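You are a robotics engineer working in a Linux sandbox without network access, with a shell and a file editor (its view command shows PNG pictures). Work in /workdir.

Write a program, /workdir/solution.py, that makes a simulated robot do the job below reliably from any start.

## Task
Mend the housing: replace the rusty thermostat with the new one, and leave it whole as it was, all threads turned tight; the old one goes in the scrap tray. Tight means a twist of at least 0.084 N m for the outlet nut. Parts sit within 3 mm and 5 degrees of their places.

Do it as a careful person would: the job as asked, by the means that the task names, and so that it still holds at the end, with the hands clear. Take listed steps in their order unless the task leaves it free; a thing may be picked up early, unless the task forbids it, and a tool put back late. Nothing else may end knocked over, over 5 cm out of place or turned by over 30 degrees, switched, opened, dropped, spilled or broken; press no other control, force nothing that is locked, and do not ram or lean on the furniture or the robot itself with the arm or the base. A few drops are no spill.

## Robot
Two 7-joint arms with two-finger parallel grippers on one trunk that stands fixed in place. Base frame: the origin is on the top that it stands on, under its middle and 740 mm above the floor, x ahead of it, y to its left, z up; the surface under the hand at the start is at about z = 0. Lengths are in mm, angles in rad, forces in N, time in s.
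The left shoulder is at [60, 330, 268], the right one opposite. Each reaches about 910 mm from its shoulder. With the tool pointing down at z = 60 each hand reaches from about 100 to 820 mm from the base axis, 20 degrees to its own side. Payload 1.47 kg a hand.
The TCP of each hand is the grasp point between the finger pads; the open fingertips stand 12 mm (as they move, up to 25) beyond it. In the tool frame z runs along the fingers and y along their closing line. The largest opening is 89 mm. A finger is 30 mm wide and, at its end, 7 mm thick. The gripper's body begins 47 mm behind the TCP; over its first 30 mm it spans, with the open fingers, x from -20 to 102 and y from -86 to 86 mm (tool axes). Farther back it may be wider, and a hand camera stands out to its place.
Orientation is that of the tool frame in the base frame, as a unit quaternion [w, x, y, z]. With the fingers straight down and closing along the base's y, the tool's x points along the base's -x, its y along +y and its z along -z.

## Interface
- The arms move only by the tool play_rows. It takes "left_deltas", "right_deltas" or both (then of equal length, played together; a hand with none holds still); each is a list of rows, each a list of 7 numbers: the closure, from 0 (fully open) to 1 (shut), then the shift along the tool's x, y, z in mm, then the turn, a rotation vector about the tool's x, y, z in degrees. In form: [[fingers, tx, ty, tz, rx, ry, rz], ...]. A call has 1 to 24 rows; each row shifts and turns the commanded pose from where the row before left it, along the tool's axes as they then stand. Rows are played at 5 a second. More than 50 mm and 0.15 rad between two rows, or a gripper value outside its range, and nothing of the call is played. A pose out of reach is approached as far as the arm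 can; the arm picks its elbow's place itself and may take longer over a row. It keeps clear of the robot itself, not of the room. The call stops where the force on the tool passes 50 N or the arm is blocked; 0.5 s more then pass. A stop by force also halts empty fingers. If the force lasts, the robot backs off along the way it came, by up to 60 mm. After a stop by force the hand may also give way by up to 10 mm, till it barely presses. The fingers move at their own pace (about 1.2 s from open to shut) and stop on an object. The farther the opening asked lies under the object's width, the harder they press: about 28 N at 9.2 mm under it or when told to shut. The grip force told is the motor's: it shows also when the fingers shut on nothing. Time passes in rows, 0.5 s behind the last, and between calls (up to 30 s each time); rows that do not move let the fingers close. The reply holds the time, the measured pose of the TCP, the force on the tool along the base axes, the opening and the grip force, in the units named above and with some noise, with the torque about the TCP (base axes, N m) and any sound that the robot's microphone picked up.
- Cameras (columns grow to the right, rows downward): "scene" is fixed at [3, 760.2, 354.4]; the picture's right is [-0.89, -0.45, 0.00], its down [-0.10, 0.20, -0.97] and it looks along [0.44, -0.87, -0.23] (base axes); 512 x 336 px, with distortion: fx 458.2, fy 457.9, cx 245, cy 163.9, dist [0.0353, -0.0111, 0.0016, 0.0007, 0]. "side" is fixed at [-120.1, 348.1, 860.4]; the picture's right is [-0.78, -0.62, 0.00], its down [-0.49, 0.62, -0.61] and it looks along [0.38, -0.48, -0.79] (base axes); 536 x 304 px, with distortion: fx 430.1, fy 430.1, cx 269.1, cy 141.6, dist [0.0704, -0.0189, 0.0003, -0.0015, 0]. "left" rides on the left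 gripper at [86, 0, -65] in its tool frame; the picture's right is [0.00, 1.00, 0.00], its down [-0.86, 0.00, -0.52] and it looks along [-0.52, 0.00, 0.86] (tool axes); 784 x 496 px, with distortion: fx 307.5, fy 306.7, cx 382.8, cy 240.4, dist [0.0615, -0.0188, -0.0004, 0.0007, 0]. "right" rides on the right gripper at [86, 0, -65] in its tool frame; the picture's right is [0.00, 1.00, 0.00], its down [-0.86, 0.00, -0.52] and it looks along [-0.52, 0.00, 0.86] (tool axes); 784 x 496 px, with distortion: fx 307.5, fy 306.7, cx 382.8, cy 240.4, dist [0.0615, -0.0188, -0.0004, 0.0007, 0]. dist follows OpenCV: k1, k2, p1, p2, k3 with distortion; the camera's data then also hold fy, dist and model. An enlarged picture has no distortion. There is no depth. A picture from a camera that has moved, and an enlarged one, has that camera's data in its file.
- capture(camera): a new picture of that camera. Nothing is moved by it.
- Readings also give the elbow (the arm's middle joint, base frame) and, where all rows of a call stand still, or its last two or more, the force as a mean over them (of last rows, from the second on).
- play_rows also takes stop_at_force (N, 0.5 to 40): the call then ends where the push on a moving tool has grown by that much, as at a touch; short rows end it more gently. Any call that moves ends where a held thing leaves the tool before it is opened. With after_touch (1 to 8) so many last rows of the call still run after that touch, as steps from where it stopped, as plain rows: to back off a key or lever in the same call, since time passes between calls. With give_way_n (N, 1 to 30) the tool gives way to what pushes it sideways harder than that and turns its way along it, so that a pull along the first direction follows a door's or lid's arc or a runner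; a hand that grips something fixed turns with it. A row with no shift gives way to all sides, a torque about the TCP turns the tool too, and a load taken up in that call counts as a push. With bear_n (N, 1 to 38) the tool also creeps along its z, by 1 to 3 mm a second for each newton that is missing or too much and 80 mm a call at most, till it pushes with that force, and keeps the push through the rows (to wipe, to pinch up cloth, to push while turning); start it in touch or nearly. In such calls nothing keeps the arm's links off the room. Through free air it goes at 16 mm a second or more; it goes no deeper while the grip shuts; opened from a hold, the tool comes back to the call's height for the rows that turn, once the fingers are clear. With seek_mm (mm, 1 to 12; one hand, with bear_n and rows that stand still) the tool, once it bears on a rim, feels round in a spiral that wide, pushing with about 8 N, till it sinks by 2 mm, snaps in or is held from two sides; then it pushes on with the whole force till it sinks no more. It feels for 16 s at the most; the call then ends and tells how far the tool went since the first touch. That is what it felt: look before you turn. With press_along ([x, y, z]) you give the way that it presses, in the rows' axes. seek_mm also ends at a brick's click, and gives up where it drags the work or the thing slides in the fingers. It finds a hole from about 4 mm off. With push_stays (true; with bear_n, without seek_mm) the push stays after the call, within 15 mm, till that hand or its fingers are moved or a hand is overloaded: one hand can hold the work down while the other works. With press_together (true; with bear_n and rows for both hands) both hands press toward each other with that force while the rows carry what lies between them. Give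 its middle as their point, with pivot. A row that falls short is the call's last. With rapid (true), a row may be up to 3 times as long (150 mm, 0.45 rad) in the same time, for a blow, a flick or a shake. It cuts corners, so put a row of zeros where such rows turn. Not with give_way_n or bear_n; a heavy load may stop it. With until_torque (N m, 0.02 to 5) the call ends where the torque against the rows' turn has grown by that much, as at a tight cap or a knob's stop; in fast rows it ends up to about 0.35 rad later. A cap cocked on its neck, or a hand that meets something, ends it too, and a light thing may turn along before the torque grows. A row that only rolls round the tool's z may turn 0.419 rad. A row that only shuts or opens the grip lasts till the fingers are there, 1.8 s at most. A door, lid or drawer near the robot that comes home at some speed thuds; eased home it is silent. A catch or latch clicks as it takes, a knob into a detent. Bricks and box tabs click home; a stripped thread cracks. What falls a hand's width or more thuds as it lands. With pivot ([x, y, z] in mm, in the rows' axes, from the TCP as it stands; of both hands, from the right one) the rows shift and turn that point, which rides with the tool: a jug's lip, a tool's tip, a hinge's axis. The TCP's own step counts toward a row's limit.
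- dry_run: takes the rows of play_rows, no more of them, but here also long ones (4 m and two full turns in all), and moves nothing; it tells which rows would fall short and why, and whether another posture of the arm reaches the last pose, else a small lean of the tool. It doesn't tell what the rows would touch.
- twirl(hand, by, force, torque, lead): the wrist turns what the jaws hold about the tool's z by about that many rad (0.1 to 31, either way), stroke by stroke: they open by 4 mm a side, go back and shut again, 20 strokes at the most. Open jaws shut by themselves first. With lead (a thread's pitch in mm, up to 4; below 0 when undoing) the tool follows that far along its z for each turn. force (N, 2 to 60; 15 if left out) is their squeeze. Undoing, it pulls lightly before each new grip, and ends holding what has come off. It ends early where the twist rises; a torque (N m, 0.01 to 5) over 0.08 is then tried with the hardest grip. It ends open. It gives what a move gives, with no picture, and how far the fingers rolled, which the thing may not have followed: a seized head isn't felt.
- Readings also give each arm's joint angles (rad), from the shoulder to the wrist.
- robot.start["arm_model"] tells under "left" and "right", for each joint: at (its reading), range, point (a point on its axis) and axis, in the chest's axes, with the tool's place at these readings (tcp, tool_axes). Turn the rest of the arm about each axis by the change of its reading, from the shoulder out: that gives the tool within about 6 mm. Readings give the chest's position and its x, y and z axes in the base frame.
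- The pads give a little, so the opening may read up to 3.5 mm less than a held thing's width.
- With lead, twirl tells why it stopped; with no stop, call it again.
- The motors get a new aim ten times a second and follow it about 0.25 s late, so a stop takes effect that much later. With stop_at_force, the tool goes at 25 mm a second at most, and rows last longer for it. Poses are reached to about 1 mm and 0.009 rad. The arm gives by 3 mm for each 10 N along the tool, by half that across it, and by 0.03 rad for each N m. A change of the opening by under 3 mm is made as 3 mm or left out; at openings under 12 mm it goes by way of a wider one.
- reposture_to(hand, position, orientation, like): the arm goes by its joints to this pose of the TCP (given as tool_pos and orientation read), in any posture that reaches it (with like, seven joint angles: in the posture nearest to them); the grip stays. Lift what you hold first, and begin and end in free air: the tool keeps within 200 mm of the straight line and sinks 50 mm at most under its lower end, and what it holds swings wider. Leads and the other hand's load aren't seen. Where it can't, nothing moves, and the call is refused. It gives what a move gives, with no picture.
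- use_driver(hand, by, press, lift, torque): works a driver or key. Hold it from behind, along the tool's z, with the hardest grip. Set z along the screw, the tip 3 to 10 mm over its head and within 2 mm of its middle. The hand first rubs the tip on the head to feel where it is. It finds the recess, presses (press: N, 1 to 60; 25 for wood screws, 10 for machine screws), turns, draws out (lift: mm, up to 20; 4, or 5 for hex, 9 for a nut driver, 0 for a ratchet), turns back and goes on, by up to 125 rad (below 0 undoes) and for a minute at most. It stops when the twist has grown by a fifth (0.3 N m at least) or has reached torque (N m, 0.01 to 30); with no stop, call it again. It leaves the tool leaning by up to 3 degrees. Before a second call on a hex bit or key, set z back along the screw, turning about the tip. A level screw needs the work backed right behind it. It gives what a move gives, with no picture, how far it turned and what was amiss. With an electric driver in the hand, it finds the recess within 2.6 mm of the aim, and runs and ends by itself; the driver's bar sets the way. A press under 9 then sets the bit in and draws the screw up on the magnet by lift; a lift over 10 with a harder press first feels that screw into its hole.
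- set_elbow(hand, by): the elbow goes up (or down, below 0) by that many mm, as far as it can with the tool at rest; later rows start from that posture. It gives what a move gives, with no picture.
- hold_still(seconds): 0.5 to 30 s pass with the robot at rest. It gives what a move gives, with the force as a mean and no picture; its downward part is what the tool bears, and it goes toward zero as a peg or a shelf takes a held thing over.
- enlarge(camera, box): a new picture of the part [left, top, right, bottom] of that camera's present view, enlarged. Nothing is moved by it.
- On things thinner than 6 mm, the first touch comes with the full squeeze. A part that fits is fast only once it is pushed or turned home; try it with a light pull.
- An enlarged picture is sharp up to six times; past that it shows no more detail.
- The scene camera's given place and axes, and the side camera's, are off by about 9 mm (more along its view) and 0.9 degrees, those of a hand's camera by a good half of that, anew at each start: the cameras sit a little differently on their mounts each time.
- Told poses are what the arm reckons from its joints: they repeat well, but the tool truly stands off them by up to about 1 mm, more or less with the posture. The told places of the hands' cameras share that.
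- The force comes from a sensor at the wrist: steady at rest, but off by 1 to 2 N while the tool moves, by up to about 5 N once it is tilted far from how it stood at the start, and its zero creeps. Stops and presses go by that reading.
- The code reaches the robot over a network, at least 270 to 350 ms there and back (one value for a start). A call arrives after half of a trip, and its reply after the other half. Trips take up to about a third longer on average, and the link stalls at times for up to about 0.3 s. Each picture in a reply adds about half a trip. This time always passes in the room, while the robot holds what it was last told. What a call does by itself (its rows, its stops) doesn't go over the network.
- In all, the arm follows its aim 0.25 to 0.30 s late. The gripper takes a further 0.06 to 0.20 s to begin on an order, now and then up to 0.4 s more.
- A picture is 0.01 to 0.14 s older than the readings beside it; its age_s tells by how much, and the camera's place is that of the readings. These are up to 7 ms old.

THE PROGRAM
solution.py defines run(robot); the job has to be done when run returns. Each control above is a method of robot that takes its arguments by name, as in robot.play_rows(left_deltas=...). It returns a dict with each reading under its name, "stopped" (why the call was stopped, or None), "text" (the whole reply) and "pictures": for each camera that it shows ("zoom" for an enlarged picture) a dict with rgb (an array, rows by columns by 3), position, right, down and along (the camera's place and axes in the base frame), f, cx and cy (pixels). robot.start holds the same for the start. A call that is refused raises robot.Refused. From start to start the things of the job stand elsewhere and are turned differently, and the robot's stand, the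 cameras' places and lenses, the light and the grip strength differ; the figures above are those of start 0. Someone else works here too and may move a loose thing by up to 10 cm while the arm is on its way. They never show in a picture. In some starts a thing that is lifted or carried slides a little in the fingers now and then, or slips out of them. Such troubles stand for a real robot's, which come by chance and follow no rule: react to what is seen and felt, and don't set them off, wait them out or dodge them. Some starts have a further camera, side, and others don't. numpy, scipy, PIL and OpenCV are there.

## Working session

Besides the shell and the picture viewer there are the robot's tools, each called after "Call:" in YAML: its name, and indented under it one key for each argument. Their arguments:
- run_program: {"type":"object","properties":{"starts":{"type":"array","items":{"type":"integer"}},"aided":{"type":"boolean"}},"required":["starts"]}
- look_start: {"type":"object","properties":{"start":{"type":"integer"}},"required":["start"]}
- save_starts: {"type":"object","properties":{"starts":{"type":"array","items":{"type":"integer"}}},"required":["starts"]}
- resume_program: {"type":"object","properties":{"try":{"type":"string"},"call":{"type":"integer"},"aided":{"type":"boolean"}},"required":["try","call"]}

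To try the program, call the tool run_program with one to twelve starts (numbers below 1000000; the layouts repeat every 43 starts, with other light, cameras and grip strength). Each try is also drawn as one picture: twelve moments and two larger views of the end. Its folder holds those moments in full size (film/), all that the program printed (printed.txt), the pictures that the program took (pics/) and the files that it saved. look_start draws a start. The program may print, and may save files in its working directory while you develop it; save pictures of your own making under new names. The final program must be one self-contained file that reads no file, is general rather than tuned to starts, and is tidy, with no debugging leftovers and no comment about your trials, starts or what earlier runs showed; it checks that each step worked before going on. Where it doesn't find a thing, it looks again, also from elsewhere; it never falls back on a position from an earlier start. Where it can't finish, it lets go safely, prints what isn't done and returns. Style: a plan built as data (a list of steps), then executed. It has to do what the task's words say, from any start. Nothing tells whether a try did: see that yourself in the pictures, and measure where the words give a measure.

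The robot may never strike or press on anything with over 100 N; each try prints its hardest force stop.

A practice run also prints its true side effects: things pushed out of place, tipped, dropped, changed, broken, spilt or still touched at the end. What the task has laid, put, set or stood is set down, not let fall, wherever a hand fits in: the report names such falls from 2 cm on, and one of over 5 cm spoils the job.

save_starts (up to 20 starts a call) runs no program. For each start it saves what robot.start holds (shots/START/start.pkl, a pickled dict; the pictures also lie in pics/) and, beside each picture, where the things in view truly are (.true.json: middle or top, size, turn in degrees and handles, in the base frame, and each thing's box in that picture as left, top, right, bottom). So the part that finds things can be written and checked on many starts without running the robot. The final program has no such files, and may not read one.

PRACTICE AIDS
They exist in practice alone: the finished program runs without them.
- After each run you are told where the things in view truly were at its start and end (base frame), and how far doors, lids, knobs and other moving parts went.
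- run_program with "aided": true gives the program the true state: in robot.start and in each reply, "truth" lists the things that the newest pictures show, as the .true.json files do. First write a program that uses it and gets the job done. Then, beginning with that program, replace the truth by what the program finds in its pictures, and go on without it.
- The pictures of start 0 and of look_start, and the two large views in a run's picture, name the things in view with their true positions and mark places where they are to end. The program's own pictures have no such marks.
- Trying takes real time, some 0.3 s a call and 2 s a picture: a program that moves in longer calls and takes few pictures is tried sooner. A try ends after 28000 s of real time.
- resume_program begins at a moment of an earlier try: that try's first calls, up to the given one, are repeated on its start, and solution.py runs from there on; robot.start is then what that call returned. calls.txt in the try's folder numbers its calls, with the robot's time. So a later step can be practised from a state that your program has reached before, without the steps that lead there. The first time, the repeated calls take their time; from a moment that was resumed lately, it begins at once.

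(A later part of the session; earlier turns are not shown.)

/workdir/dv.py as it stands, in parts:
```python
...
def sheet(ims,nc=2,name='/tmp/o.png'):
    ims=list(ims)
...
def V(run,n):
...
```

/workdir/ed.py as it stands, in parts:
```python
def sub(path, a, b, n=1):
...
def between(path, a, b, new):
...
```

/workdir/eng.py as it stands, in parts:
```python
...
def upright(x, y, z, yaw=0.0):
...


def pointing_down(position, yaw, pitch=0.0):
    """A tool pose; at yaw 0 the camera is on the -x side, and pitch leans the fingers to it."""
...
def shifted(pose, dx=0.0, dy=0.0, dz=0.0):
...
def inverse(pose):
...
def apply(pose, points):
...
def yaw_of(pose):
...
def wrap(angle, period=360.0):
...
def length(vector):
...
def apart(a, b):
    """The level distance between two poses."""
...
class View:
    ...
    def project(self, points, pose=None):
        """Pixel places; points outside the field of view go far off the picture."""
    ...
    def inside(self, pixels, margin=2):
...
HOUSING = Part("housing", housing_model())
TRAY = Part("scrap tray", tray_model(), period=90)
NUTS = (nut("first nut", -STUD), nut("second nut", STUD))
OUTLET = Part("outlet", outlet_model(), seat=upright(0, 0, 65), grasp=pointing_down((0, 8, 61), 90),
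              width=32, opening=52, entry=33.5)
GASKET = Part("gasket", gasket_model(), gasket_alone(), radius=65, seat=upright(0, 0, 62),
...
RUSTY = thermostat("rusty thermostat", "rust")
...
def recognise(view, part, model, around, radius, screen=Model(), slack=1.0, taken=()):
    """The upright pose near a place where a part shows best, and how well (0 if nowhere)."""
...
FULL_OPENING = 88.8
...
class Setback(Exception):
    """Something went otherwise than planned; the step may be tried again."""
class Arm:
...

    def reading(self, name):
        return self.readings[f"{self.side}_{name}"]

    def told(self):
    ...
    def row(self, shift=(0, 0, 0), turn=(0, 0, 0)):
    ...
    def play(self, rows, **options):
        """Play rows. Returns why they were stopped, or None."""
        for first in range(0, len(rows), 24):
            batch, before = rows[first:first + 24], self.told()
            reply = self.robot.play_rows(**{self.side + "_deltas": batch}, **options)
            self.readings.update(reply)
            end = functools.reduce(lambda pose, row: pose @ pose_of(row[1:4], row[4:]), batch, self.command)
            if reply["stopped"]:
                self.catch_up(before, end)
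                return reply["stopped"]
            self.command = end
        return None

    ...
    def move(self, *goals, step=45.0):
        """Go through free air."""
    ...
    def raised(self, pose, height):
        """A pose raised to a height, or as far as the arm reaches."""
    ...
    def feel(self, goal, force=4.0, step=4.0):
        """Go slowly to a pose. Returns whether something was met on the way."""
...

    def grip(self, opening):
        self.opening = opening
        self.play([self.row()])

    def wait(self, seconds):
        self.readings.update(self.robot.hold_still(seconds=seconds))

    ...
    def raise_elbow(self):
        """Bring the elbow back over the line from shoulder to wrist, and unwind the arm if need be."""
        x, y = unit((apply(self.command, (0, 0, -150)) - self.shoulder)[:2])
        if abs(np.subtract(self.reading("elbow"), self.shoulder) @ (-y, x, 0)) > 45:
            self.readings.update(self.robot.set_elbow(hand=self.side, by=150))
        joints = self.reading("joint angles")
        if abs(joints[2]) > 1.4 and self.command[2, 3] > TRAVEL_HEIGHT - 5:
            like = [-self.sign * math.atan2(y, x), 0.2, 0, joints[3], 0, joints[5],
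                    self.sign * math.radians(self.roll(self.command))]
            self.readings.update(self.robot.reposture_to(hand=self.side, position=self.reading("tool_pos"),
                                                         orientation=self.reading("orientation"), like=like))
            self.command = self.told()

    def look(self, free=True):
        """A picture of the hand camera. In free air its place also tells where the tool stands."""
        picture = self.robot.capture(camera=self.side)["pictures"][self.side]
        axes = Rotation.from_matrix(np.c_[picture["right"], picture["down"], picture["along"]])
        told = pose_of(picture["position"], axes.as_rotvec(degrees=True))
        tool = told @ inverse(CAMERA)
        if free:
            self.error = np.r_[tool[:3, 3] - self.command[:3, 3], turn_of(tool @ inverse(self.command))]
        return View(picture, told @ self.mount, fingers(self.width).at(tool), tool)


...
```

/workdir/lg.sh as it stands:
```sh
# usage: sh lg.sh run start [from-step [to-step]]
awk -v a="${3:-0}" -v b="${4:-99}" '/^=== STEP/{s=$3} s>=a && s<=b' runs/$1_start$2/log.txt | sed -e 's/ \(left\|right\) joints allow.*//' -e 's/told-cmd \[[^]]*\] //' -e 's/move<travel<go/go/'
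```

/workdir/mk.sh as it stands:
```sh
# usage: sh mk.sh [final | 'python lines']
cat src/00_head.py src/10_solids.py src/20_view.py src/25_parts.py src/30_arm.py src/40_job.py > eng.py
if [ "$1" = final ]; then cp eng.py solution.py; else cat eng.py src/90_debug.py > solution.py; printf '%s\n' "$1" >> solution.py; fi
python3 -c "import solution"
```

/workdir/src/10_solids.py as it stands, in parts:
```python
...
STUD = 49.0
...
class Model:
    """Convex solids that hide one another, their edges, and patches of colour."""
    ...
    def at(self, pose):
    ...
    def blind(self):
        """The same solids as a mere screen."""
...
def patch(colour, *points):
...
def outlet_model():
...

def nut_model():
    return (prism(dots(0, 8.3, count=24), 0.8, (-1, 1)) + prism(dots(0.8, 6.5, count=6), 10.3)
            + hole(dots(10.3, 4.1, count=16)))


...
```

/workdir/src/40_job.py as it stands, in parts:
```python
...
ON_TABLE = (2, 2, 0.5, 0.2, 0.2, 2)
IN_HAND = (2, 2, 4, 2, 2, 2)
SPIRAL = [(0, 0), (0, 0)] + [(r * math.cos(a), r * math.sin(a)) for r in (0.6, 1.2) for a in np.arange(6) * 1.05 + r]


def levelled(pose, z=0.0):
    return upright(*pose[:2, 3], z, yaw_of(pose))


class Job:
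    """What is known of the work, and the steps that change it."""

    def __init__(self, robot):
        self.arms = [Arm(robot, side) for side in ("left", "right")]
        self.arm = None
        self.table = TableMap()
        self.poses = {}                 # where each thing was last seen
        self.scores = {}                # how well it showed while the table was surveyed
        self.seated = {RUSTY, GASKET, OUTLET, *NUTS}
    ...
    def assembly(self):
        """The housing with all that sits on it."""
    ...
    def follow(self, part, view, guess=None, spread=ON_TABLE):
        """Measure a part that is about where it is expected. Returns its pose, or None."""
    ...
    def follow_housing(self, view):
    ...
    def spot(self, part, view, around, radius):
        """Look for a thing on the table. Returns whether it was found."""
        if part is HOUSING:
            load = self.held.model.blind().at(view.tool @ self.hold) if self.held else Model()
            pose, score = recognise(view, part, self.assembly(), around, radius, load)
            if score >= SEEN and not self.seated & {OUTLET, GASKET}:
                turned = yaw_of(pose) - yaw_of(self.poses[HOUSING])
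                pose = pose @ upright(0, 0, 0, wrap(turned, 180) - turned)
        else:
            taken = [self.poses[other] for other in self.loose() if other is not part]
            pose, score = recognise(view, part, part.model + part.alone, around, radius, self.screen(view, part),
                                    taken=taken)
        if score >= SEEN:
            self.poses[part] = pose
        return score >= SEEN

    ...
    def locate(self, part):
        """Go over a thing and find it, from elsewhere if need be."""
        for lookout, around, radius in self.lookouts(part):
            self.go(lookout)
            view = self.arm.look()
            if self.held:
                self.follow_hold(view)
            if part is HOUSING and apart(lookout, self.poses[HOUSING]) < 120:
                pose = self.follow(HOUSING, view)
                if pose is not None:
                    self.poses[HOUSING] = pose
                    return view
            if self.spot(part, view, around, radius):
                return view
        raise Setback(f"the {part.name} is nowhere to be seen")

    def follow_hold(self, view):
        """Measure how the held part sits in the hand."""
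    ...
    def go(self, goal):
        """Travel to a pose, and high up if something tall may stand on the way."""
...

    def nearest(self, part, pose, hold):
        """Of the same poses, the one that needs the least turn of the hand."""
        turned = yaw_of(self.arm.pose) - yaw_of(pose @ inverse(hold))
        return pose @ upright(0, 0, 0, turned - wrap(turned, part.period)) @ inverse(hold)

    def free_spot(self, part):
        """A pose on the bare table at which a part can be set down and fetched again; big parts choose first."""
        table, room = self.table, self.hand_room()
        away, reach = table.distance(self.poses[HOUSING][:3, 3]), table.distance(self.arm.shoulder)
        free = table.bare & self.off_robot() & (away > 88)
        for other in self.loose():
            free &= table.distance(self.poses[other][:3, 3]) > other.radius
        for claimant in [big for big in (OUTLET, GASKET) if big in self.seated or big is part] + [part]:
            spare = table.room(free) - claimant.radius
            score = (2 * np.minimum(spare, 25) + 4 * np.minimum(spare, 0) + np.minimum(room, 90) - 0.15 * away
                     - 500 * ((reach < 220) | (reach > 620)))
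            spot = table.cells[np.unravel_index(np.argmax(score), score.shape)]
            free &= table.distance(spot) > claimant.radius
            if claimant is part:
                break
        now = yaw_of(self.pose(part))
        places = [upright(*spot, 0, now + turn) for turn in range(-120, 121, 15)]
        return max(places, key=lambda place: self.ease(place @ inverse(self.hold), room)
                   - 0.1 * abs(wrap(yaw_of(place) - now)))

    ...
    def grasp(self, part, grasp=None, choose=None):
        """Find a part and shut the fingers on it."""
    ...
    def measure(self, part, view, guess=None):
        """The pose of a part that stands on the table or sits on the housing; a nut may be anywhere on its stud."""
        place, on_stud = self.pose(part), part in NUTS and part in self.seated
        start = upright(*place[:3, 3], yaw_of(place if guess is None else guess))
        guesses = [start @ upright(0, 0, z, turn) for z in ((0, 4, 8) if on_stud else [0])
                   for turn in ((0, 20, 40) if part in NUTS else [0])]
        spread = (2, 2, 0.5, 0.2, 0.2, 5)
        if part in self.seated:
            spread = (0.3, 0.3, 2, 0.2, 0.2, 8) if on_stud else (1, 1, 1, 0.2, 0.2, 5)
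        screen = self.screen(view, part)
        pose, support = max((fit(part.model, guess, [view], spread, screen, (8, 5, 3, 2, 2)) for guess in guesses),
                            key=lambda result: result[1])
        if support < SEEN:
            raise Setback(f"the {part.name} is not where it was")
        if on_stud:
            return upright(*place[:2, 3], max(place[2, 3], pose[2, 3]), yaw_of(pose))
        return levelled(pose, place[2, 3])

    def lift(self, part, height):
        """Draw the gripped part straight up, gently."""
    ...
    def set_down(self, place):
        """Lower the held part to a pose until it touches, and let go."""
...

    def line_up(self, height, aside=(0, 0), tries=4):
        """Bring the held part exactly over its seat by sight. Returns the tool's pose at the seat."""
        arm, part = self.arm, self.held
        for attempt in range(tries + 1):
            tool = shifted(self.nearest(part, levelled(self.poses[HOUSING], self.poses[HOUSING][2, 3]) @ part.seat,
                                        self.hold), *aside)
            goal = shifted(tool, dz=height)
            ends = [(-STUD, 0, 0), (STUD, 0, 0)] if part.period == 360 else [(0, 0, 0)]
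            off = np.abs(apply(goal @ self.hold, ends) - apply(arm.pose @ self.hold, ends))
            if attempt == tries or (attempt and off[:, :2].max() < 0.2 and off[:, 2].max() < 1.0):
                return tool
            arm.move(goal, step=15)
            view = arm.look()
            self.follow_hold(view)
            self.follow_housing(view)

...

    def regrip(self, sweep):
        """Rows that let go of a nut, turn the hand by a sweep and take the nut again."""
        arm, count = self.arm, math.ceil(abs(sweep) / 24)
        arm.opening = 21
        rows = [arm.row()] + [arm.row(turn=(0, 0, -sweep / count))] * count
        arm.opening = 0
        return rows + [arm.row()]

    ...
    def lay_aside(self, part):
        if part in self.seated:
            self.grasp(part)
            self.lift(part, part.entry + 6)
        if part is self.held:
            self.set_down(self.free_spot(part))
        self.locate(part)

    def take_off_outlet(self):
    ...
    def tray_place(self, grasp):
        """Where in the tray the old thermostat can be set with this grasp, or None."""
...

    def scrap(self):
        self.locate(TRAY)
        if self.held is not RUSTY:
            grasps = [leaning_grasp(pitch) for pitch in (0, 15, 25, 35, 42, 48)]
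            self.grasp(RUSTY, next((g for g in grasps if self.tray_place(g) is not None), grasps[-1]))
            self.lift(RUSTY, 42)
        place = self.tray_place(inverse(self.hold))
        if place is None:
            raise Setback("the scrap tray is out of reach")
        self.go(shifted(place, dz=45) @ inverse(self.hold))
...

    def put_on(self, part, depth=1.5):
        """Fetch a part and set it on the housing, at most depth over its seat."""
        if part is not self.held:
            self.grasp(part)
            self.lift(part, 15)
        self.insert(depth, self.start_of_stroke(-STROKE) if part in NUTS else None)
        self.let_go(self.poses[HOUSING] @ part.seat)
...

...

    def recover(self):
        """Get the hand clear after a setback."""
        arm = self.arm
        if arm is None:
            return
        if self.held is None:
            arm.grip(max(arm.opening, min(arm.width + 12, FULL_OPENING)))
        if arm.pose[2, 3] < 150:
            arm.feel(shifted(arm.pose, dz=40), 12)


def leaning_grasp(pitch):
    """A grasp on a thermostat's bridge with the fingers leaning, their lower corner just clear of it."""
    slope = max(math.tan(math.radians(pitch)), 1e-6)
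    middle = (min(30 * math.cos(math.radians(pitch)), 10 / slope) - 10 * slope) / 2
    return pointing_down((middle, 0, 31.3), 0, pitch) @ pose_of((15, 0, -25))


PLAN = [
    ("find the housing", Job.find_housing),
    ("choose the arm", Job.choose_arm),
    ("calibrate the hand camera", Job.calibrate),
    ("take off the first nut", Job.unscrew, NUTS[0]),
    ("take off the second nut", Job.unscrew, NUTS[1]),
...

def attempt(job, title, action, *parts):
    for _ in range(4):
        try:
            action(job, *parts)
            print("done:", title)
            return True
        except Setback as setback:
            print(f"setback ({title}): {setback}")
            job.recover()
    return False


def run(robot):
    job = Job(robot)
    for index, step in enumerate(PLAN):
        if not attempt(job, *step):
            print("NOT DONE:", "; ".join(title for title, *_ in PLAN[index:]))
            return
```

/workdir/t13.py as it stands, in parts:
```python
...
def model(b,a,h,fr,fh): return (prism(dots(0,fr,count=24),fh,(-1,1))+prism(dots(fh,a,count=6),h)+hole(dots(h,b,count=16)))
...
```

```bash
cd /workdir && python3 - <<'E'
from ed import *
sub('S','def nut_model():','''def outlet_alone():
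    return patch("table", [(x * a, y, 8) for x in (-1, 1) for a, y in ((72, 0), (48, -38), (18, -52), (48, 40))])


def nut_model():''')
sub('P','outlet_model(), seat=upright(0, 0, 65), grasp=pointing_down((0, 8, 61), 90),\n              width=32,','outlet_model(), outlet_alone(), seat=upright(0, 0, 65),\n              grasp=pointing_down((0, 8, 61), 90), width=32,')
# arm
sub('A','''    def reading(self, name):''','''    def call(self, control, **arguments):
        try:
            reply = getattr(self.robot, control)(**arguments)
        except self.robot.Refused as refusal:
            raise Setback(f"{control} was refused: {refusal}") from refusal
        self.readings.update(reply)
        return reply

    def reading(self, name):''')
sub('A','''            reply = self.robot.play_rows(**{self.side + "_deltas": batch}, **options)
            self.readings.update(reply)
''','''            reply = self.call("play_rows", **{self.side + "_deltas": batch}, **options)
''')
sub('A','self.readings.update(self.robot.hold_still(seconds=seconds))','self.call("hold_still", seconds=seconds)')
sub('A','self.readings.update(self.robot.set_elbow(hand=self.side, by=150))','self.call("set_elbow", hand=self.side, by=150)')
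sub('A','''            self.readings.update(self.robot.reposture_to(hand=self.side, position=self.reading("tool_pos"),
                                                         orientation=self.reading("orientation"), like=like))''','''            self.call("reposture_to", hand=self.side, position=self.reading("tool_pos"),
                      orientation=self.reading("orientation"), like=like)''')
sub('A','self.robot.capture(camera=self.side)','self.call("capture", camera=self.side)')
sub('A','''    def grip(self, opening):''','''    def seek(self):
        """Feel round for the way on, with what is held bearing on a rim."""
        self.play([self.row()] * 2, bear_n=6, seek_mm=3)
        self.command = self.told()

    def grip(self, opening):''')
# job
sub('J','IN_HAND = (2, 2, 4, 2, 2, 2)','IN_HAND = (0.6, 0.6, 4, 2, 2, 2)')
between('J','SPIRAL =','\n\n\ndef levelled','ASIDES = ((0, 0), (0, 0), (0.8, 0), (-0.8, 0), (0, 0.8), (0, -0.8))')
between('J','            if part is HOUSING and apart(lookout','        raise Setback(f"the {part.name} is nowhere','''            if part is not HOUSING and self.spot(part, view, around, radius):
                return view
            pose = self.follow(part, view) if part in self.poses and radius < 300 else None
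            if pose is not None:
                self.poses[part] = pose
                return view
            if part is HOUSING and self.spot(part, view, around, radius):
                return view
''')
sub('J','''            if self.held:
                self.follow_hold(view)
''','')
sub('J','''            load = self.held.model.blind().at(view.tool @ self.hold) if self.held else Model()
            pose, score = recognise(view, part, self.assembly(), around, radius, load)''','''            pose, score = recognise(view, part, self.assembly(), around, radius)''')
sub('J','''        if pose is not None:
            self.hold = inverse(view.tool) @ pose

    def check_hold''','''        if pose is not None and mismatch(self.held, pose, view.tool @ self.hold).max() > 0.5:
            self.hold = inverse(view.tool) @ pose

    def check_hold''')
sub('J','''class Job:
''','''def mismatch(part, pose, other):
    """How far a part's holes, or else its middle, lie apart at two poses, along each axis."""
    marks = [(-STUD, 0, 0), (STUD, 0, 0)] if part.period == 360 else [(0, 0, 0)]
    return np.abs(apply(pose, marks) - apply(other, marks)).max(axis=0)


class Job:
''')
sub('J','''        place, on_stud = self.pose(part), part in NUTS and part in self.seated
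''','''        place, on_stud = self.pose(part), part in NUTS and part in self.seated
        if part not in self.seated:
            place = levelled(place, self.poses[HOUSING][2, 3])
''')
between('J','    def line_up(self','    def regrip(','''    def line_up(self, height, aside):
        """Bring the held part exactly over its seat by sight. Returns the tool's pose at the seat."""
        arm, part = self.arm, self.held
        for count in range(4):
            seat = levelled(self.poses[HOUSING], self.poses[HOUSING][2, 3]) @ part.seat
            tool = shifted(self.nearest(part, seat, self.hold), *aside)
            goal = shifted(tool, dz=height)
            if count == 3 or (mismatch(part, goal @ self.hold, self.pose(part)) < (0.35, 0.35, 1)).all():
                break
            arm.move(goal, step=15)
            view = arm.look()
            self.follow_hold(view)
            self.follow_housing(view)
        return tool

    def insert(self, depth, choose=None):
        """Lower the held part onto the housing until it is at most that far over its seat."""
        arm, part = self.arm, self.held
        tool = (choose or self.easiest)(part, self.poses[HOUSING] @ part.seat, self.hold)
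        self.go(shifted(tool, dz=(148 if OUTLET in self.seated else 116) - part.seat[2, 3]))
        view = arm.look()
        self.follow_hold(view)
        self.follow_housing(view)
        for aside in ASIDES:
            tool = self.line_up(part.entry + 4, aside)
            arm.feel(shifted(tool, dz=depth - 4), 4, step=2)
            if part in NUTS and arm.pose[2, 3] - tool[2, 3] >= depth:
                arm.seek()
            self.check_hold()
            if arm.pose[2, 3] - tool[2, 3] < depth:
                return
            arm.move(shifted(arm.pose, dz=tool[2, 3] + part.entry + 7 - arm.pose[2, 3]), step=4)
        raise Setback(f"the {part.name} does not go onto its seat")

''')
between('J','    def scrap(self','        place = self.tray_place(inverse','''    def scrap(self):
        self.locate(TRAY)
        grasps = [leaning_grasp(pitch) for pitch in (0, 15, 25, 35, 42, 48)]
        self.grasp(RUSTY, next((g for g in grasps if self.tray_place(g) is not None), grasps[-1]))
        self.lift(RUSTY, 42)
''')
sub('J','''        if part is not self.held:
            self.grasp(part)
            self.lift(part, 15)
''','''        self.grasp(part)
        view = self.arm.look(free=False)
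        self.poses[part] = self.measure(part, view, view.tool @ self.hold)
        self.hold = self.match(part, self.poses[part], view.tool, self.hold)
        self.lift(part, 15)
''')
sub('J','''        self.hold = self.match(part, self.poses[part], view.tool, self.hold)
''','''        self.hold = inverse(self.nearest(part, self.poses[part], self.hold)) @ view.tool @ self.hold
''') if False else None
between('J','    def nearest(self','    def free_spot','''    def nearest(self, part, pose, hold):
        """Of the same poses, the one that needs the least turn of the hand."""
        return alike(part, pose, self.arm.pose @ hold) @ inverse(hold)

''')
sub('J','''def mismatch(part''','''def alike(part, pose, other):
    """Of the poses at which a part looks as at this one, that turned most nearly like the other."""
    turned = yaw_of(other) - yaw_of(pose)
    return pose @ upright(0, 0, 0, turned - wrap(turned, part.period))


def mismatch(part''')
sub('J','''        self.poses[part] = self.measure(part, view, view.tool @ self.hold)
        self.hold = self.match(part, self.poses[part], view.tool, self.hold)
''','''        self.poses[part] = view.tool @ self.hold
        self.hold = inverse(view.tool) @ alike(part, self.measure(part, view), self.poses[part])
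''')
between('J','    def recover(self','def leaning_grasp','''    def recover(self):
        """Get the hand clear and empty after a setback, and see where the housing is."""
        arm = self.arm
        if arm is None:
            return
        if self.held is None:
            arm.grip(max(arm.opening, min(arm.width + 12, FULL_OPENING)))
        if arm.pose[2, 3] < 170:
            arm.feel(arm.raised(arm.pose, min(arm.pose[2, 3] + 60, 180)), 12)
        self.check_hold()
        if self.held:
            self.set_down(self.free_spot(self.held))
        self.locate(HOUSING)


''')
between('J','def attempt(job',None,'''def attempt(job, title, action, *parts):
    for count in range(5):
        try:
            if count:
                job.recover()
            action(job, *parts)
            print("done:", title)
            return True
        except Setback as setback:
            print(f"setback ({title}): {setback}")
    return False


def run(robot):
    job = Job(robot)
    for index, step in enumerate(PLAN):
        if not attempt(job, *step):
            print("NOT DONE:", "; ".join(title for title, *_ in PLAN[index:]))
            return
''')
E
sh mk.sh ''; grep -n "def lay_aside" -A9 src/40_job.py
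```

```text
416:    def lay_aside(self, part):
417-        if part in self.seated:
418-            self.grasp(part)
419-            self.lift(part, part.entry + 6)
420-        if part is self.held:
421-            self.set_down(self.free_spot(part))
422-        self.locate(part)
423-
424-    def take_off_outlet(self):
425-        """The gasket tends to cling to the outlet: it is given time to peel off while the studs still guide it."""
```

Call:
run_program:
  starts: [1,4,11,45,48,51,52,56]
  aided: true

```text
start 1: the program ran to its end; ended at 823 s after 361 calls; force stops 0; side effects: none; picture: runs/019_start1/film.png
truly, at the start (base frame, mm): new thermostat middle [273.0, 81.0, 21.0], turned -163.0 degrees; outlet gasket middle [450.0, 18.0, 64.0], turned 0.0 degrees; water outlet middle [450.0, 46.0, 102.0], turned 0.0 degrees; outlet nut middle [401.0, 30.0, 90.0], turned 0.0 degrees; outlet nut middle [499.0, 30.0, 90.0], turned 0.0 degrees; scrap tray top [770.0, 60.0, 4.0], turned 0.0 degrees; thermostat leaflet middle [367.0, 336.0, 133.0], turned 4.0 degrees; thermostat housing middle [450.0, 26.0, 49.0], turned 0.0 degrees; spares board middle [160.0, 40.0, 17.0], turned 0.0 degrees
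truly, at the end (base frame, mm): new thermostat middle [451.0, 30.0, 56.0], turned 178.0 degrees; outlet gasket middle [451.0, 17.0, 64.0], turned -2.0 degrees; water outlet middle [452.0, 46.0, 101.0], turned -2.0 degrees; outlet nut middle [402.0, 31.0, 90.0], turned -137.0 degrees; outlet nut middle [500.0, 28.0, 90.0], turned -28.0 degrees; rusty thermostat middle [759.0, 46.0, 25.0], turned 28.0 degrees; scrap tray top [770.0, 60.0, 4.0], turned 0.0 degrees; thermostat housing middle [451.0, 25.0, 49.0], turned -2.0 degrees; thermostat leaflet middle [367.0, 336.0, 133.0], turned 4.0 degrees; spares board middle [160.0, 40.0, 17.0], turned 0.0 degrees; scrap tray middle [770.0, 60.0, 15.0], turned 0.0 degrees
END 823.0 361 pics 73 cpu 24.58850764

start 4: the program ran to its end; ended at 795 s after 345 calls; force stops 0; side effects: none; picture: runs/019_start4/film.png
truly, at the start (base frame, mm): new thermostat middle [416.0, 122.0, 21.0], turned -110.0 degrees; outlet gasket middle [550.0, 18.0, 64.0], turned 0.0 degrees; water outlet middle [550.0, 46.0, 102.0], turned 0.0 degrees; outlet nut middle [501.0, 30.0, 90.0], turned 0.0 degrees; outlet nut middle [599.0, 30.0, 90.0], turned 0.0 degrees; scrap tray top [870.0, 60.0, 4.0], turned 0.0 degrees; thermostat leaflet middle [431.0, 312.0, 133.0], turned -8.0 degrees; thermostat housing middle [550.0, 26.0, 49.0], turned 0.0 degrees; spares board middle [260.0, 40.0, 17.0], turned 0.0 degrees
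truly, at the end (base frame, mm): new thermostat middle [549.0, 30.0, 56.0], turned 180.0 degrees; outlet gasket middle [549.0, 17.0, 64.0], turned 0.0 degrees; water outlet middle [549.0, 45.0, 101.0], turned 0.0 degrees; outlet nut middle [500.0, 30.0, 90.0], turned -142.0 degrees; outlet nut middle [598.0, 30.0, 90.0], turned -4.0 degrees; rusty thermostat middle [837.0, 29.0, 25.0], turned 24.0 degrees; scrap tray top [870.0, 60.0, 4.0], turned 0.0 degrees; thermostat housing middle [549.0, 26.0, 49.0], turned 0.0 degrees; thermostat leaflet middle [431.0, 312.0, 133.0], turned -8.0 degrees; spares board middle [260.0, 40.0, 17.0], turned 0.0 degrees; scrap tray middle [870.0, 60.0, 15.0], turned 0.0 degrees
END 795.2 345 pics 75 cpu 23.916392376

start 11: the program ran to its end; ended at 879 s after 395 calls; force stops 0; side effects: none; picture: runs/019_start11/film.png
truly, at the start (base frame, mm): new thermostat middle [225.0, 202.0, 21.0], turned -11.0 degrees; outlet gasket middle [218.0, 50.0, 64.0], turned -90.0 degrees; water outlet middle [246.0, 50.0, 102.0], turned -90.0 degrees; outlet nut middle [230.0, 99.0, 90.0], turned -90.0 degrees; outlet nut middle [230.0, 1.0, 90.0], turned -90.0 degrees; scrap tray top [260.0, -270.0, 4.0], turned -90.0 degrees; thermostat leaflet middle [487.0, 62.0, 133.0], turned -86.0 degrees; spares board middle [240.0, 340.0, 17.0], turned -90.0 degrees; thermostat housing middle [226.0, 50.0, 49.0], turned -90.0 degrees; scrap tray middle [260.0, -270.0, 15.0], turned -90.0 degrees
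truly, at the end (base frame, mm): new thermostat middle [229.0, 49.0, 56.0], turned -91.0 degrees; outlet gasket middle [217.0, 48.0, 64.0], turned -92.0 degrees; water outlet middle [246.0, 48.0, 101.0], turned -92.0 degrees; outlet nut middle [231.0, 98.0, 90.0], turned 121.0 degrees; outlet nut middle [228.0, 0.0, 90.0], turned 121.0 degrees; rusty thermostat middle [243.0, -255.0, 25.0], turned -72.0 degrees; scrap tray top [260.0, -270.0, 4.0], turned -90.0 degrees; thermostat housing middle [226.0, 49.0, 49.0], turned -92.0 degrees; thermostat leaflet middle [487.0, 62.0, 133.0], turned -86.0 degrees; spares board middle [240.0, 340.0, 17.0], turned -90.0 degrees; scrap tray middle [260.0, -270.0, 15.0], turned -90.0 degrees
setback (seat the new thermostat): the new thermostat is not where it was
END 878.4 395 pics 73 cpu 24.640825064

start 45: the program ran to its end; ended at 827 s after 377 calls; force stops 0; side effects: none; picture: runs/019_start45/film.png
truly, at the start (base frame, mm): new thermostat middle [338.0, -23.0, 21.0], turned 39.0 degrees; outlet gasket middle [500.0, 18.0, 64.0], turned 0.0 degrees; water outlet middle [500.0, 46.0, 102.0], turned 0.0 degrees; outlet nut middle [451.0, 30.0, 90.0], turned 0.0 degrees; outlet nut middle [549.0, 30.0, 90.0], turned 0.0 degrees; scrap tray top [820.0, 60.0, 4.0], turned 0.0 degrees; thermostat leaflet middle [564.0, 279.0, 133.0], turned 1.0 degrees; thermostat housing middle [500.0, 26.0, 49.0], turned 0.0 degrees; spares board middle [210.0, 40.0, 17.0], turned 0.0 degrees
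truly, at the end (base frame, mm): new thermostat middle [501.0, 29.0, 56.0], turned -2.0 degrees; outlet gasket middle [500.0, 17.0, 63.0], turned -1.0 degrees; water outlet middle [500.0, 44.0, 101.0], turned -2.0 degrees; outlet nut middle [451.0, 30.0, 90.0], turned -150.0 degrees; outlet nut middle [549.0, 28.0, 90.0], turned -90.0 degrees; rusty thermostat middle [804.0, 44.0, 25.0], turned 27.0 degrees; scrap tray top [820.0, 60.0, 4.0], turned 0.0 degrees; thermostat housing middle [500.0, 25.0, 49.0], turned -1.0 degrees; thermostat leaflet middle [564.0, 279.0, 133.0], turned 1.0 degrees; spares board middle [210.0, 40.0, 17.0], turned 0.0 degrees; scrap tray middle [820.0, 60.0, 15.0], turned 0.0 degrees
END 826.9 377 pics 71 cpu 24.236206467

start 48: the program ran to its end; ended at 925 s after 416 calls; force stops 0; side effects: none; picture: runs/019_start48/film.png
truly, at the start (base frame, mm): new thermostat middle [197.0, 202.0, 21.0], turned -133.0 degrees; outlet gasket middle [218.0, 50.0, 64.0], turned -90.0 degrees; water outlet middle [246.0, 50.0, 102.0], turned -90.0 degrees; outlet nut middle [230.0, 99.0, 90.0], turned -90.0 degrees; outlet nut middle [230.0, 1.0, 90.0], turned -90.0 degrees; scrap tray top [260.0, -270.0, 4.0], turned -90.0 degrees; thermostat leaflet middle [516.0, -18.0, 133.0], turned -83.0 degrees; thermostat housing middle [226.0, 50.0, 49.0], turned -90.0 degrees; scrap tray middle [260.0, -270.0, 15.0], turned -90.0 degrees; spares board middle [240.0, 340.0, 17.0], turned -90.0 degrees
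truly, at the end (base frame, mm): new thermostat middle [225.0, 48.0, 56.0], turned 84.0 degrees; outlet gasket middle [212.0, 50.0, 64.0], turned -96.0 degrees; water outlet middle [240.0, 46.0, 101.0], turned -97.0 degrees; outlet nut middle [230.0, 98.0, 90.0], turned 55.0 degrees; outlet nut middle [219.0, 0.0, 90.0], turned 163.0 degrees; rusty thermostat middle [245.0, -256.0, 25.0], turned -72.0 degrees; scrap tray top [260.0, -270.0, 4.0], turned -90.0 degrees; thermostat housing middle [221.0, 49.0, 49.0], turned -96.0 degrees; thermostat leaflet middle [516.0, -18.0, 133.0], turned -83.0 degrees; spares board middle [240.0, 340.0, 17.0], turned -90.0 degrees; scrap tray middle [260.0, -270.0, 15.0], turned -90.0 degrees
setback (screw on the second nut): the housing is not where it was
END 924.4 416 pics 78 cpu 24.555249984

start 51: the program ran to its end; ended at 839 s after 388 calls; force stops 0; side effects: none; picture: runs/019_start51/film.png
truly, at the start (base frame, mm): new thermostat middle [250.0, 198.0, 21.0], turned 170.0 degrees; outlet gasket middle [218.0, 50.0, 64.0], turned -90.0 degrees; water outlet middle [246.0, 50.0, 102.0], turned -90.0 degrees; outlet nut middle [230.0, 99.0, 90.0], turned -90.0 degrees; outlet nut middle [230.0, 1.0, 90.0], turned -90.0 degrees; scrap tray top [260.0, -270.0, 4.0], turned -90.0 degrees; thermostat leaflet middle [499.0, 1.0, 133.0], turned -89.0 degrees; spares board middle [240.0, 340.0, 17.0], turned -90.0 degrees; thermostat housing middle [226.0, 50.0, 49.0], turned -90.0 degrees; scrap tray middle [260.0, -270.0, 15.0], turned -90.0 degrees
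truly, at the end (base frame, mm): new thermostat middle [230.0, 50.0, 56.0], turned 89.0 degrees; outlet gasket middle [218.0, 51.0, 64.0], turned -92.0 degrees; water outlet middle [246.0, 51.0, 101.0], turned -92.0 degrees; outlet nut middle [231.0, 100.0, 90.0], turned 122.0 degrees; outlet nut middle [229.0, 2.0, 90.0], turned 113.0 degrees; rusty thermostat middle [245.0, -255.0, 25.0], turned -73.0 degrees; scrap tray top [260.0, -270.0, 4.0], turned -90.0 degrees; thermostat housing middle [226.0, 51.0, 49.0], turned -91.0 degrees; thermostat leaflet middle [499.0, 1.0, 133.0], turned -89.0 degrees; spares board middle [240.0, 340.0, 17.0], turned -90.0 degrees; scrap tray middle [260.0, -270.0, 15.0], turned -90.0 degrees
END 838.6 388 pics 76 cpu 25.455971122

start 52: the program ran to its end; ended at 813 s after 378 calls; force stops 0; side effects: none; picture: runs/019_start52/film.png
truly, at the start (base frame, mm): new thermostat middle [364.0, 169.0, 21.0], turned 26.0 degrees; outlet gasket middle [218.0, 50.0, 64.0], turned -90.0 degrees; water outlet middle [246.0, 50.0, 102.0], turned -90.0 degrees; outlet nut middle [230.0, 99.0, 90.0], turned -90.0 degrees; outlet nut middle [230.0, 1.0, 90.0], turned -90.0 degrees; scrap tray top [260.0, -270.0, 4.0], turned -90.0 degrees; thermostat leaflet middle [541.0, -19.0, 133.0], turned -90.0 degrees; spares board middle [240.0, 340.0, 17.0], turned -90.0 degrees; thermostat housing middle [226.0, 50.0, 49.0], turned -90.0 degrees; scrap tray middle [260.0, -270.0, 15.0], turned -90.0 degrees
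truly, at the end (base frame, mm): new thermostat middle [231.0, 51.0, 56.0], turned 89.0 degrees; outlet gasket middle [219.0, 51.0, 64.0], turned -91.0 degrees; water outlet middle [246.0, 50.0, 101.0], turned -91.0 degrees; outlet nut middle [231.0, 100.0, 90.0], turned 125.0 degrees; outlet nut middle [229.0, 2.0, 90.0], turned -55.0 degrees; rusty thermostat middle [244.0, -254.0, 25.0], turned -72.0 degrees; scrap tray top [260.0, -270.0, 4.0], turned -90.0 degrees; thermostat housing middle [226.0, 51.0, 49.0], turned -91.0 degrees; thermostat leaflet middle [541.0, -19.0, 133.0], turned -90.0 degrees; spares board middle [240.0, 340.0, 17.0], turned -90.0 degrees; scrap tray middle [260.0, -270.0, 15.0], turned -90.0 degrees
END 812.6 378 pics 76 cpu 25.163118911

start 56: the program ran to its end; ended at 794 s after 366 calls; force stops 0; side effects: none; picture: runs/019_start56/film.png
truly, at the start (base frame, mm): new thermostat middle [313.0, 187.0, 21.0], turned 141.0 degrees; outlet gasket middle [218.0, 50.0, 64.0], turned -90.0 degrees; water outlet middle [246.0, 50.0, 102.0], turned -90.0 degrees; outlet nut middle [230.0, 99.0, 90.0], turned -90.0 degrees; outlet nut middle [230.0, 1.0, 90.0], turned -90.0 degrees; scrap tray top [260.0, -270.0, 4.0], turned -90.0 degrees; thermostat leaflet middle [536.0, 73.0, 133.0], turned -94.0 degrees; spares board middle [240.0, 340.0, 17.0], turned -90.0 degrees; thermostat housing middle [226.0, 50.0, 49.0], turned -90.0 degrees; scrap tray middle [260.0, -270.0, 15.0], turned -90.0 degrees
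truly, at the end (base frame, mm): new thermostat middle [229.0, 50.0, 56.0], turned 90.0 degrees; outlet gasket middle [218.0, 50.0, 64.0], turned -91.0 degrees; water outlet middle [245.0, 50.0, 101.0], turned -92.0 degrees; outlet nut middle [231.0, 99.0, 90.0], turned -54.0 degrees; outlet nut middle [229.0, 1.0, 90.0], turned -68.0 degrees; rusty thermostat middle [245.0, -254.0, 25.0], turned -70.0 degrees; scrap tray top [260.0, -270.0, 4.0], turned -90.0 degrees; thermostat housing middle [226.0, 50.0, 49.0], turned -91.0 degrees; thermostat leaflet middle [536.0, 73.0, 133.0], turned -94.0 degrees; spares board middle [240.0, 340.0, 17.0], turned -90.0 degrees; scrap tray middle [260.0, -270.0, 15.0], turned -90.0 degrees
END 794.3 366 pics 73 cpu 23.364985556
```

```bash
cd /workdir; grep twists runs/019_start*/log.txt | sed 's/runs.019_start//;s/.log.txt:twists//'; grep -c seek runs/019_start*/log.txt | tr '\n' ' '; sh lg.sh 019 48 12 12 | grep -E 'screw_on|tighten|setback|fit housing' | grep -v -e put_on | sed -e 's/ q3,7.*stopped/ stopped/' -e 's/ q3,7.*//' -e 's/ moved.*//' | tr -s ' ' | cut -c1-150 | sed -n '24,60p'
```

```text
1 0.007 [0.04 0.05 0.05 0.08 0.12 0.12 0.13 0.11 0.11 0.09]
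1 -0.01 [0.09 0.09 0.13 0.13]
11 -0.007 [0.03 0.05 0.06 0.06 0.08 0.12 0.13 0.11 0.1  0.13 0.1 ]
11 -0.01 [0.06 0.07 0.09 0.11 0.12 0.14 0.1  0.1  0.1 ]
4 0.0 [0.04 0.07 0.09 0.11 0.11 0.11 0.1  0.09]
4 -0.153 [0.2  0.23]
45 0.003 [0.04 0.03 0.05 0.08 0.1  0.14 0.1  0.09 0.1 ]
45 -0.003 [0.02 0.04 0.05 0.09 0.1  0.12 0.1  0.11 0.08 0.09 0.1 ]
48 0.02 [0.   0.02 0.06 0.07 0.06 0.1  0.11 0.12 0.12 0.1  0.13 0.07 0.11]
48 -0.003 [0.05 0.06 0.06 0.09 0.1  0.1  0.13 0.16]
51 -0.01 [0.06 0.06 0.09 0.1  0.12 0.12 0.11 0.1  0.1 ]
51 0.0 [0.04 0.06 0.1  0.09 0.12 0.14 0.11 0.08 0.1 ]
52 -0.02 [0.04 0.06 0.07 0.09 0.09 0.13 0.13]
52 0.01 [0.02 0.01 0.04 0.05 0.09 0.11 0.1  0.08 0.09]
56 0.013 [0.05 0.08 0.08 0.11 0.12 0.09 0.09 0.06]
56 -0.003 [0.09 0.13 0.11 0.12 0.1  0.11]
runs/019_start1/log.txt:1 runs/019_start11/log.txt:1 runs/019_start4/log.txt:0 runs/019_start45/log.txt:0 runs/019_start48/log.txt:0 runs/019_start51/log.txt:0 runs/019_start52/log.txt:0 runs/019_start56/log.txt:0  823.4 #370 l screw_on<<module> [220.7 -0.3 113.6 y-19.7 t0.0] F [0.6, -0.5, 0.1] Tz 0.01 w 12.7
 827.9 #371 l screw_on<<module> [220.7 -0.3 113.6 y-139.7 t0.0] F [-0.4, 0.0, -0.1] Tz 0.0 w 12.7
 833.6 #372 l screw_on<<module> [220.7 -0.3 112.8 y-19.7 t0.0] F [0.4, 0.1, 0.2] Tz 0.01 w 12.7
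 838.2 #373 l screw_on<<module> [220.7 -0.3 112.8 y-139.7 t0.0] F [0.2, -0.1, -0.1] Tz 0.0 w 12.7
 843.9 #374 l screw_on<<module> [220.7 -0.3 112.0 y-19.7 t0.0] F [-0.1, 0.1, 0.1] Tz 0.02 w 12.7
 848.7 #375 l screw_on<<module> [220.7 -0.3 112.0 y-139.7 t0.0] F [-0.1, 0.0, 0.0] Tz 0.01 w 12.7
 854.4 #376 l screw_on<<module> [220.7 -0.3 111.2 y-19.7 t0.0] F [0.0, -0.4, 0.0] Tz -0.01 w 12.7
 859.0 #377 l screw_on<<module> [220.7 -0.3 111.2 y-139.7 t0.0] F [0.0, 0.4, 0.5] Tz 0.02 w 12.7
 866.3 #378 l screw_on<<module> [220.7 -0.3 111.2 y-19.7 t0.0] F [0.3, 0.5, 0.6] Tz 0.04 w 12.7
 870.9 #379 l screw_on<<module> [220.7 -0.3 111.2 y-139.7 t0.0] F [0.0, 0.2, 0.1] Tz 0.0 w 12.7
 872.2 #380 l screw_on<<module> [220.7 -0.3 111.2 y-148.6 t0.0] F [-0.2, 0.8, 0.2] Tz -0.01 w 12.7 stopped in row 3 (left hand): the torque grew by th
 873.8 #381 l tighten<screw_on [220.7 -0.3 111.2 y-151.6 t0.0] F [-0.1, 0.0, -0.4] Tz 0.09 w 12.7
 879.5 #385 l tighten<screw_on [220.7 -0.3 111.2 y-154.6 t0.0] F [-0.2, 0.1, 0.7] Tz 0.14 w 13.2
 885.3 #389 l tighten<screw_on [220.7 -0.3 111.2 y-157.6 t0.0] F [-0.1, 0.4, 0.6] Tz 0.13 w 13.2
 891.0 #393 l tighten<screw_on [220.7 -0.3 111.2 y-160.6 t0.0] F [0.1, 0.9, 1.2] Tz 0.16 w 13.2
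 896.7 #397 l tighten<screw_on [220.7 -0.3 111.2 y-163.6 t0.0] F [0.3, -0.3, 0.5] Tz 0.17 w 13.2
 902.6 #401 l tighten<screw_on [220.7 -0.3 111.2 y-166.6 t0.0] F [0.5, 0.0, 0.6] Tz 0.29 w 13.2
 908.6 #405 l tighten<screw_on [220.7 -0.3 111.2 y-169.6 t0.0] F [0.4, -0.1, 0.1] Tz 0.21 w 13.6
 914.4 #409 l tighten<screw_on [220.7 -0.3 111.2 y-172.6 t0.0] F [-0.1, -0.8, 0.0] Tz 0.18 w 13.6
 920.2 #413 l grip<back_off<screw_on [220.7 -0.3 111.2 y-172.6 t0.0] F [0.3, 0.5, 0.1] Tz 0.01 w 23.7
 921.5 #414 l move<back_off<screw_on [220.7 -0.4 136.2 y-172.6 t0.0] F [0.0, 0.5, -0.4] Tz 0.01 w 23.7
 fit housing [225.4 49.2 0.2 y-96.3 t0.2] sup 0.84
```

```bash
cd /workdir && cat runs/019_start*/log.txt | grep -o -i -E '(sound|heard|thud|crack|click)[^.]{0,60}' | sort | uniq -c; sh lg.sh 019 4 12 12 | grep -E 'screw_on|tighten|setback|fit (housing|second)|look err' | sed -e 's/ q3,7.*stopped/ stopped/' -e 's/ q3,7.*//' -e 's/ moved.*//' -e 's/<\(new\|water\|rusty\|thermostat\|outlet gasket\)[^>]*>//g' -e 's/look err \[[^]]*\]//' | tr -s ' ' | grep -A200 'back_off<let_go' | awk '/fit second/{if($NF<0.7)next} {print}' | cut -c1-140 | sed -n '1,24p;36,52p'; grep -h seek runs/019_start*/log.txt | cut -c1-420
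```

```text
 685.2 #302 r grip<back_off<let_go<put_on<screw_on [597.6 29.8 119.2 y-15.8 t0.3] F [-0.3, -0.6, 0.4] Tz 0.0 w 24.6
 686.5 #303 r move<back_off<let_go<put_on<screw_on [597.6 29.7 144.2 y-15.8 t0.3] F [0.2, -0.6, 0.3] Tz -0.01 w 24.6
 #304 <outlet nut [500.0, 30.0, 90.0] -142.0 0> <outlet nut [598.0, 30.0, 98.0] 14.0 0> 
 fit housing [547.6 28.9 0.4 y0.6 t0.2] sup 0.86
 689.3 #305 r go<locate<grasp<screw_on [547.6 28.9 205.0 y-16.2 t0.0] F [0.1, -0.5, 0.2] Tz 0.0 w 24.6
 #306 <outlet nut [500.0, 30.0, 90.0] -142.0 0> <outlet nut [598.0, 30.0, 98.0] 14.0 0> 
 fit housing [547.7 29.2 0.6 y0.5 t0.1] sup 0.83
 fit second nut [597.0 29.7 92.0 y12.7 t0.1] sup 0.78
 fit second nut [597.0 29.8 92.0 y15.8 t0.0] sup 0.83
 fit second nut [597.0 29.8 92.0 y25.2 t0.2] sup 0.74
 fit second nut [596.9 29.8 92.2 y12.5 t0.0] sup 0.81
 fit second nut [596.9 29.8 92.2 y15.9 t0.0] sup 0.83
 fit second nut [596.9 29.8 92.2 y23.7 t0.1] sup 0.78
 fit second nut [596.8 29.8 92.4 y12.6 t0.0] sup 0.80
 fit second nut [596.8 29.8 92.4 y15.7 t0.0] sup 0.84
 fit second nut [596.8 29.8 92.5 y26.2 t0.1] sup 0.74
 692.4 #307 r go<grasp<screw_on [596.8 29.7 143.9 y-14.3 t0.0] F [0.1, -0.5, 0.8] Tz 0.0 w 24.6
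 #308 <outlet nut [500.0, 30.0, 90.0] -142.0 0> <outlet nut [598.0, 30.0, 98.0] 14.0 0> 
 fit housing [548.0 28.9 0.2 y0.5 t0.2] sup 0.86
 694.3 #309 r move<grasp<screw_on [597.2 29.6 135.3 y-8.7 t0.0] F [0.0, -1.2, 0.5] Tz 0.01 w 24.6
 696.2 #310 r feel<grasp<screw_on [597.2 29.5 118.3 y-8.7 t0.0] F [0.1, -0.7, 0.3] Tz 0.0 w 24.6
 697.9 #311 r grip<grasp<screw_on [597.2 29.5 118.3 y-8.7 t0.0] F [-0.1, -0.8, 0.7] Tz -0.12 w 13.7
 704.8 #315 r screw_on<<module> [597.2 29.5 117.5 y111.3 t0.0] F [-0.6, -0.8, 0.5] Tz 0.01 w 12.9
 709.1 #316 r screw_on<<module> [597.2 29.5 117.5 y-8.7 t0.0] F [0.0, -0.5, 0.6] Tz -0.01 w 12.9
 756.8 #328 r screw_on<<module> [597.2 29.6 112.7 y-8.7 t0.0] F [0.7, 0.5, 0.8] Tz 0.0 w 12.9
 762.5 #329 r screw_on<<module> [597.2 29.6 111.9 y111.3 t0.0] F [0.0, 0.4, 1.1] Tz -0.02 w 12.9
 767.0 #330 r screw_on<<module> [597.2 29.6 111.9 y-8.7 t0.0] F [-1.4, -2.3, 1.3] Tz 0.01 w 12.9
 772.7 #331 r screw_on<<module> [597.2 29.6 111.1 y111.3 t0.0] F [-0.3, -0.5, 1.3] Tz 0.01 w 12.9
 777.1 #332 r screw_on<<module> [597.2 29.6 111.1 y-8.7 t0.0] F [-0.3, -1.2, 0.8] Tz 0.01 w 12.9
 778.7 #333 r screw_on<<module> [597.2 29.6 111.1 y-28.8 t0.1] F [-0.3, -0.1, 1.1] Tz -0.1 w 13.3 stopped in row 4 (right hand): the torque 
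 780.2 #334 r tighten<screw_on [597.2 29.6 111.1 y-31.8 t0.1] F [-0.4, -0.7, 0.9] Tz 0.17 w 13.3
 785.7 #338 r tighten<screw_on [597.2 29.6 111.1 y-34.8 t0.1] F [0.2, -0.2, 1.2] Tz 0.13 w 13.3
 791.2 #342 r grip<back_off<screw_on [597.2 29.6 111.1 y-34.8 t0.1] F [-0.4, -0.6, 1.0] Tz 0.0 w 24.6
 792.5 #343 r move<back_off<screw_on [597.2 29.6 136.1 y-34.8 t0.1] F [-0.5, -0.6, 0.8] Tz -0.01 w 24.6
 #344 <outlet nut [500.0, 30.0, 90.0] -142.0 0> <outlet nut [598.0, 30.0, 90.0] -4.0 0> 
 fit housing [548.2 28.7 0.4 y0.6 t0.2] sup 0.75
 700.2 #309 r seek<insert<put_on<screw_on  [498.1 29.1 119.6 y-34.1 t0.4] told-cmd [0. 0. 0.] F [0.3, 0.2, 0.4] Tz -0.01 w 12.9 q3,7 -14 -112 the right tool went since the first touch: [-1.1, -0.9, -5.3] stopped in row 2 (right hand): it sank and bears again, or is held from two sides; the commanded pose is now the measured one
 724.0 #322 l seek<insert<put_on<screw_on  [228.6 1.0 117.8 y-121.6 t0.4] told-cmd [0. 0. 0.] F [-1.0, 0.6, 0.6] Tz -0.02 w 13.2 q3,7 33 114 the left tool went since the first touch: [-0.6, 0.7, -5.1] stopped in row 2 (left hand): it sank and bears again, or is held from two sides; the commanded pose is now the measured one
```

```bash
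cd /workdir && ls runs/012_start20 runs/012_start31 | tr '\n' ' '; python3 - <<'E'
from dv import *
import glob,re
ims=[]
for run in ('012_start20','012_start31'):
    for n in sorted(int(re.findall(r'v(\d+)',g)[-1]) for g in glob.glob(f'runs/{run}/v*.pkl')):
        v=V(run,n); t=[x for x in v.truth if 'new' in x['name']]
        if not t: continue
        t=t[0]; c=v.project(np.array([t['centre']],float))[0].astype(int)
        if not v.inside(c[None],30)[0]: continue
        print(run,n,t['centre'],t['yaw'],t['tilt'],t['size'],round(length(v.eye-t['centre'])))
        a=cv2.getRectSubPix(v.rgb,(90,90),tuple(map(float,c))); ims.append(cv2.resize((255*(a/255.)**.7).astype(np.uint8),None,fx=3.5,fy=3.5,interpolation=cv2.INTER_CUBIC))
sheet(ims[:8],4)
E
```

```text
runs/012_start20: calls.txt film film.png fits.pkl pics printed.txt solution.py state0.pkl state1.pkl state2.pkl state3.pkl v10.pkl v12.pkl v3.pkl v5.pkl v8.pkl  runs/012_start31: calls.txt film film.png fits.pkl pics printed.txt solution.py state0.pkl state1.pkl state2.pkl state3.pkl v10.pkl v12.pkl v14.pkl v2.pkl v7.pkl 012_start20 3 [461.0, -125.0, 22.0] 21.0 64 [54.0, 54.0, 42.0] 573
012_start20 5 [461.0, -125.0, 22.0] 21.0 64 [54.0, 54.0, 42.0] 512
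012_start20 8 [461.0, -125.0, 22.0] 21.0 64 [54.0, 54.0, 42.0] 319
012_start20 10 [461.0, -125.0, 22.0] 21.0 64 [54.0, 54.0, 42.0] 366
012_start31 2 [263.0, 97.0, 22.0] -63.0 64 [54.0, 54.0, 42.0] 447
012_start31 7 [263.0, 97.0, 22.0] -63.0 64 [54.0, 54.0, 42.0] 504
012_start31 12 [263.0, 97.0, 22.0] -63.0 64 [54.0, 54.0, 42.0] 361
012_start31 14 [263.0, 97.0, 22.0] -63.0 64 [54.0, 54.0, 42.0] 360
```

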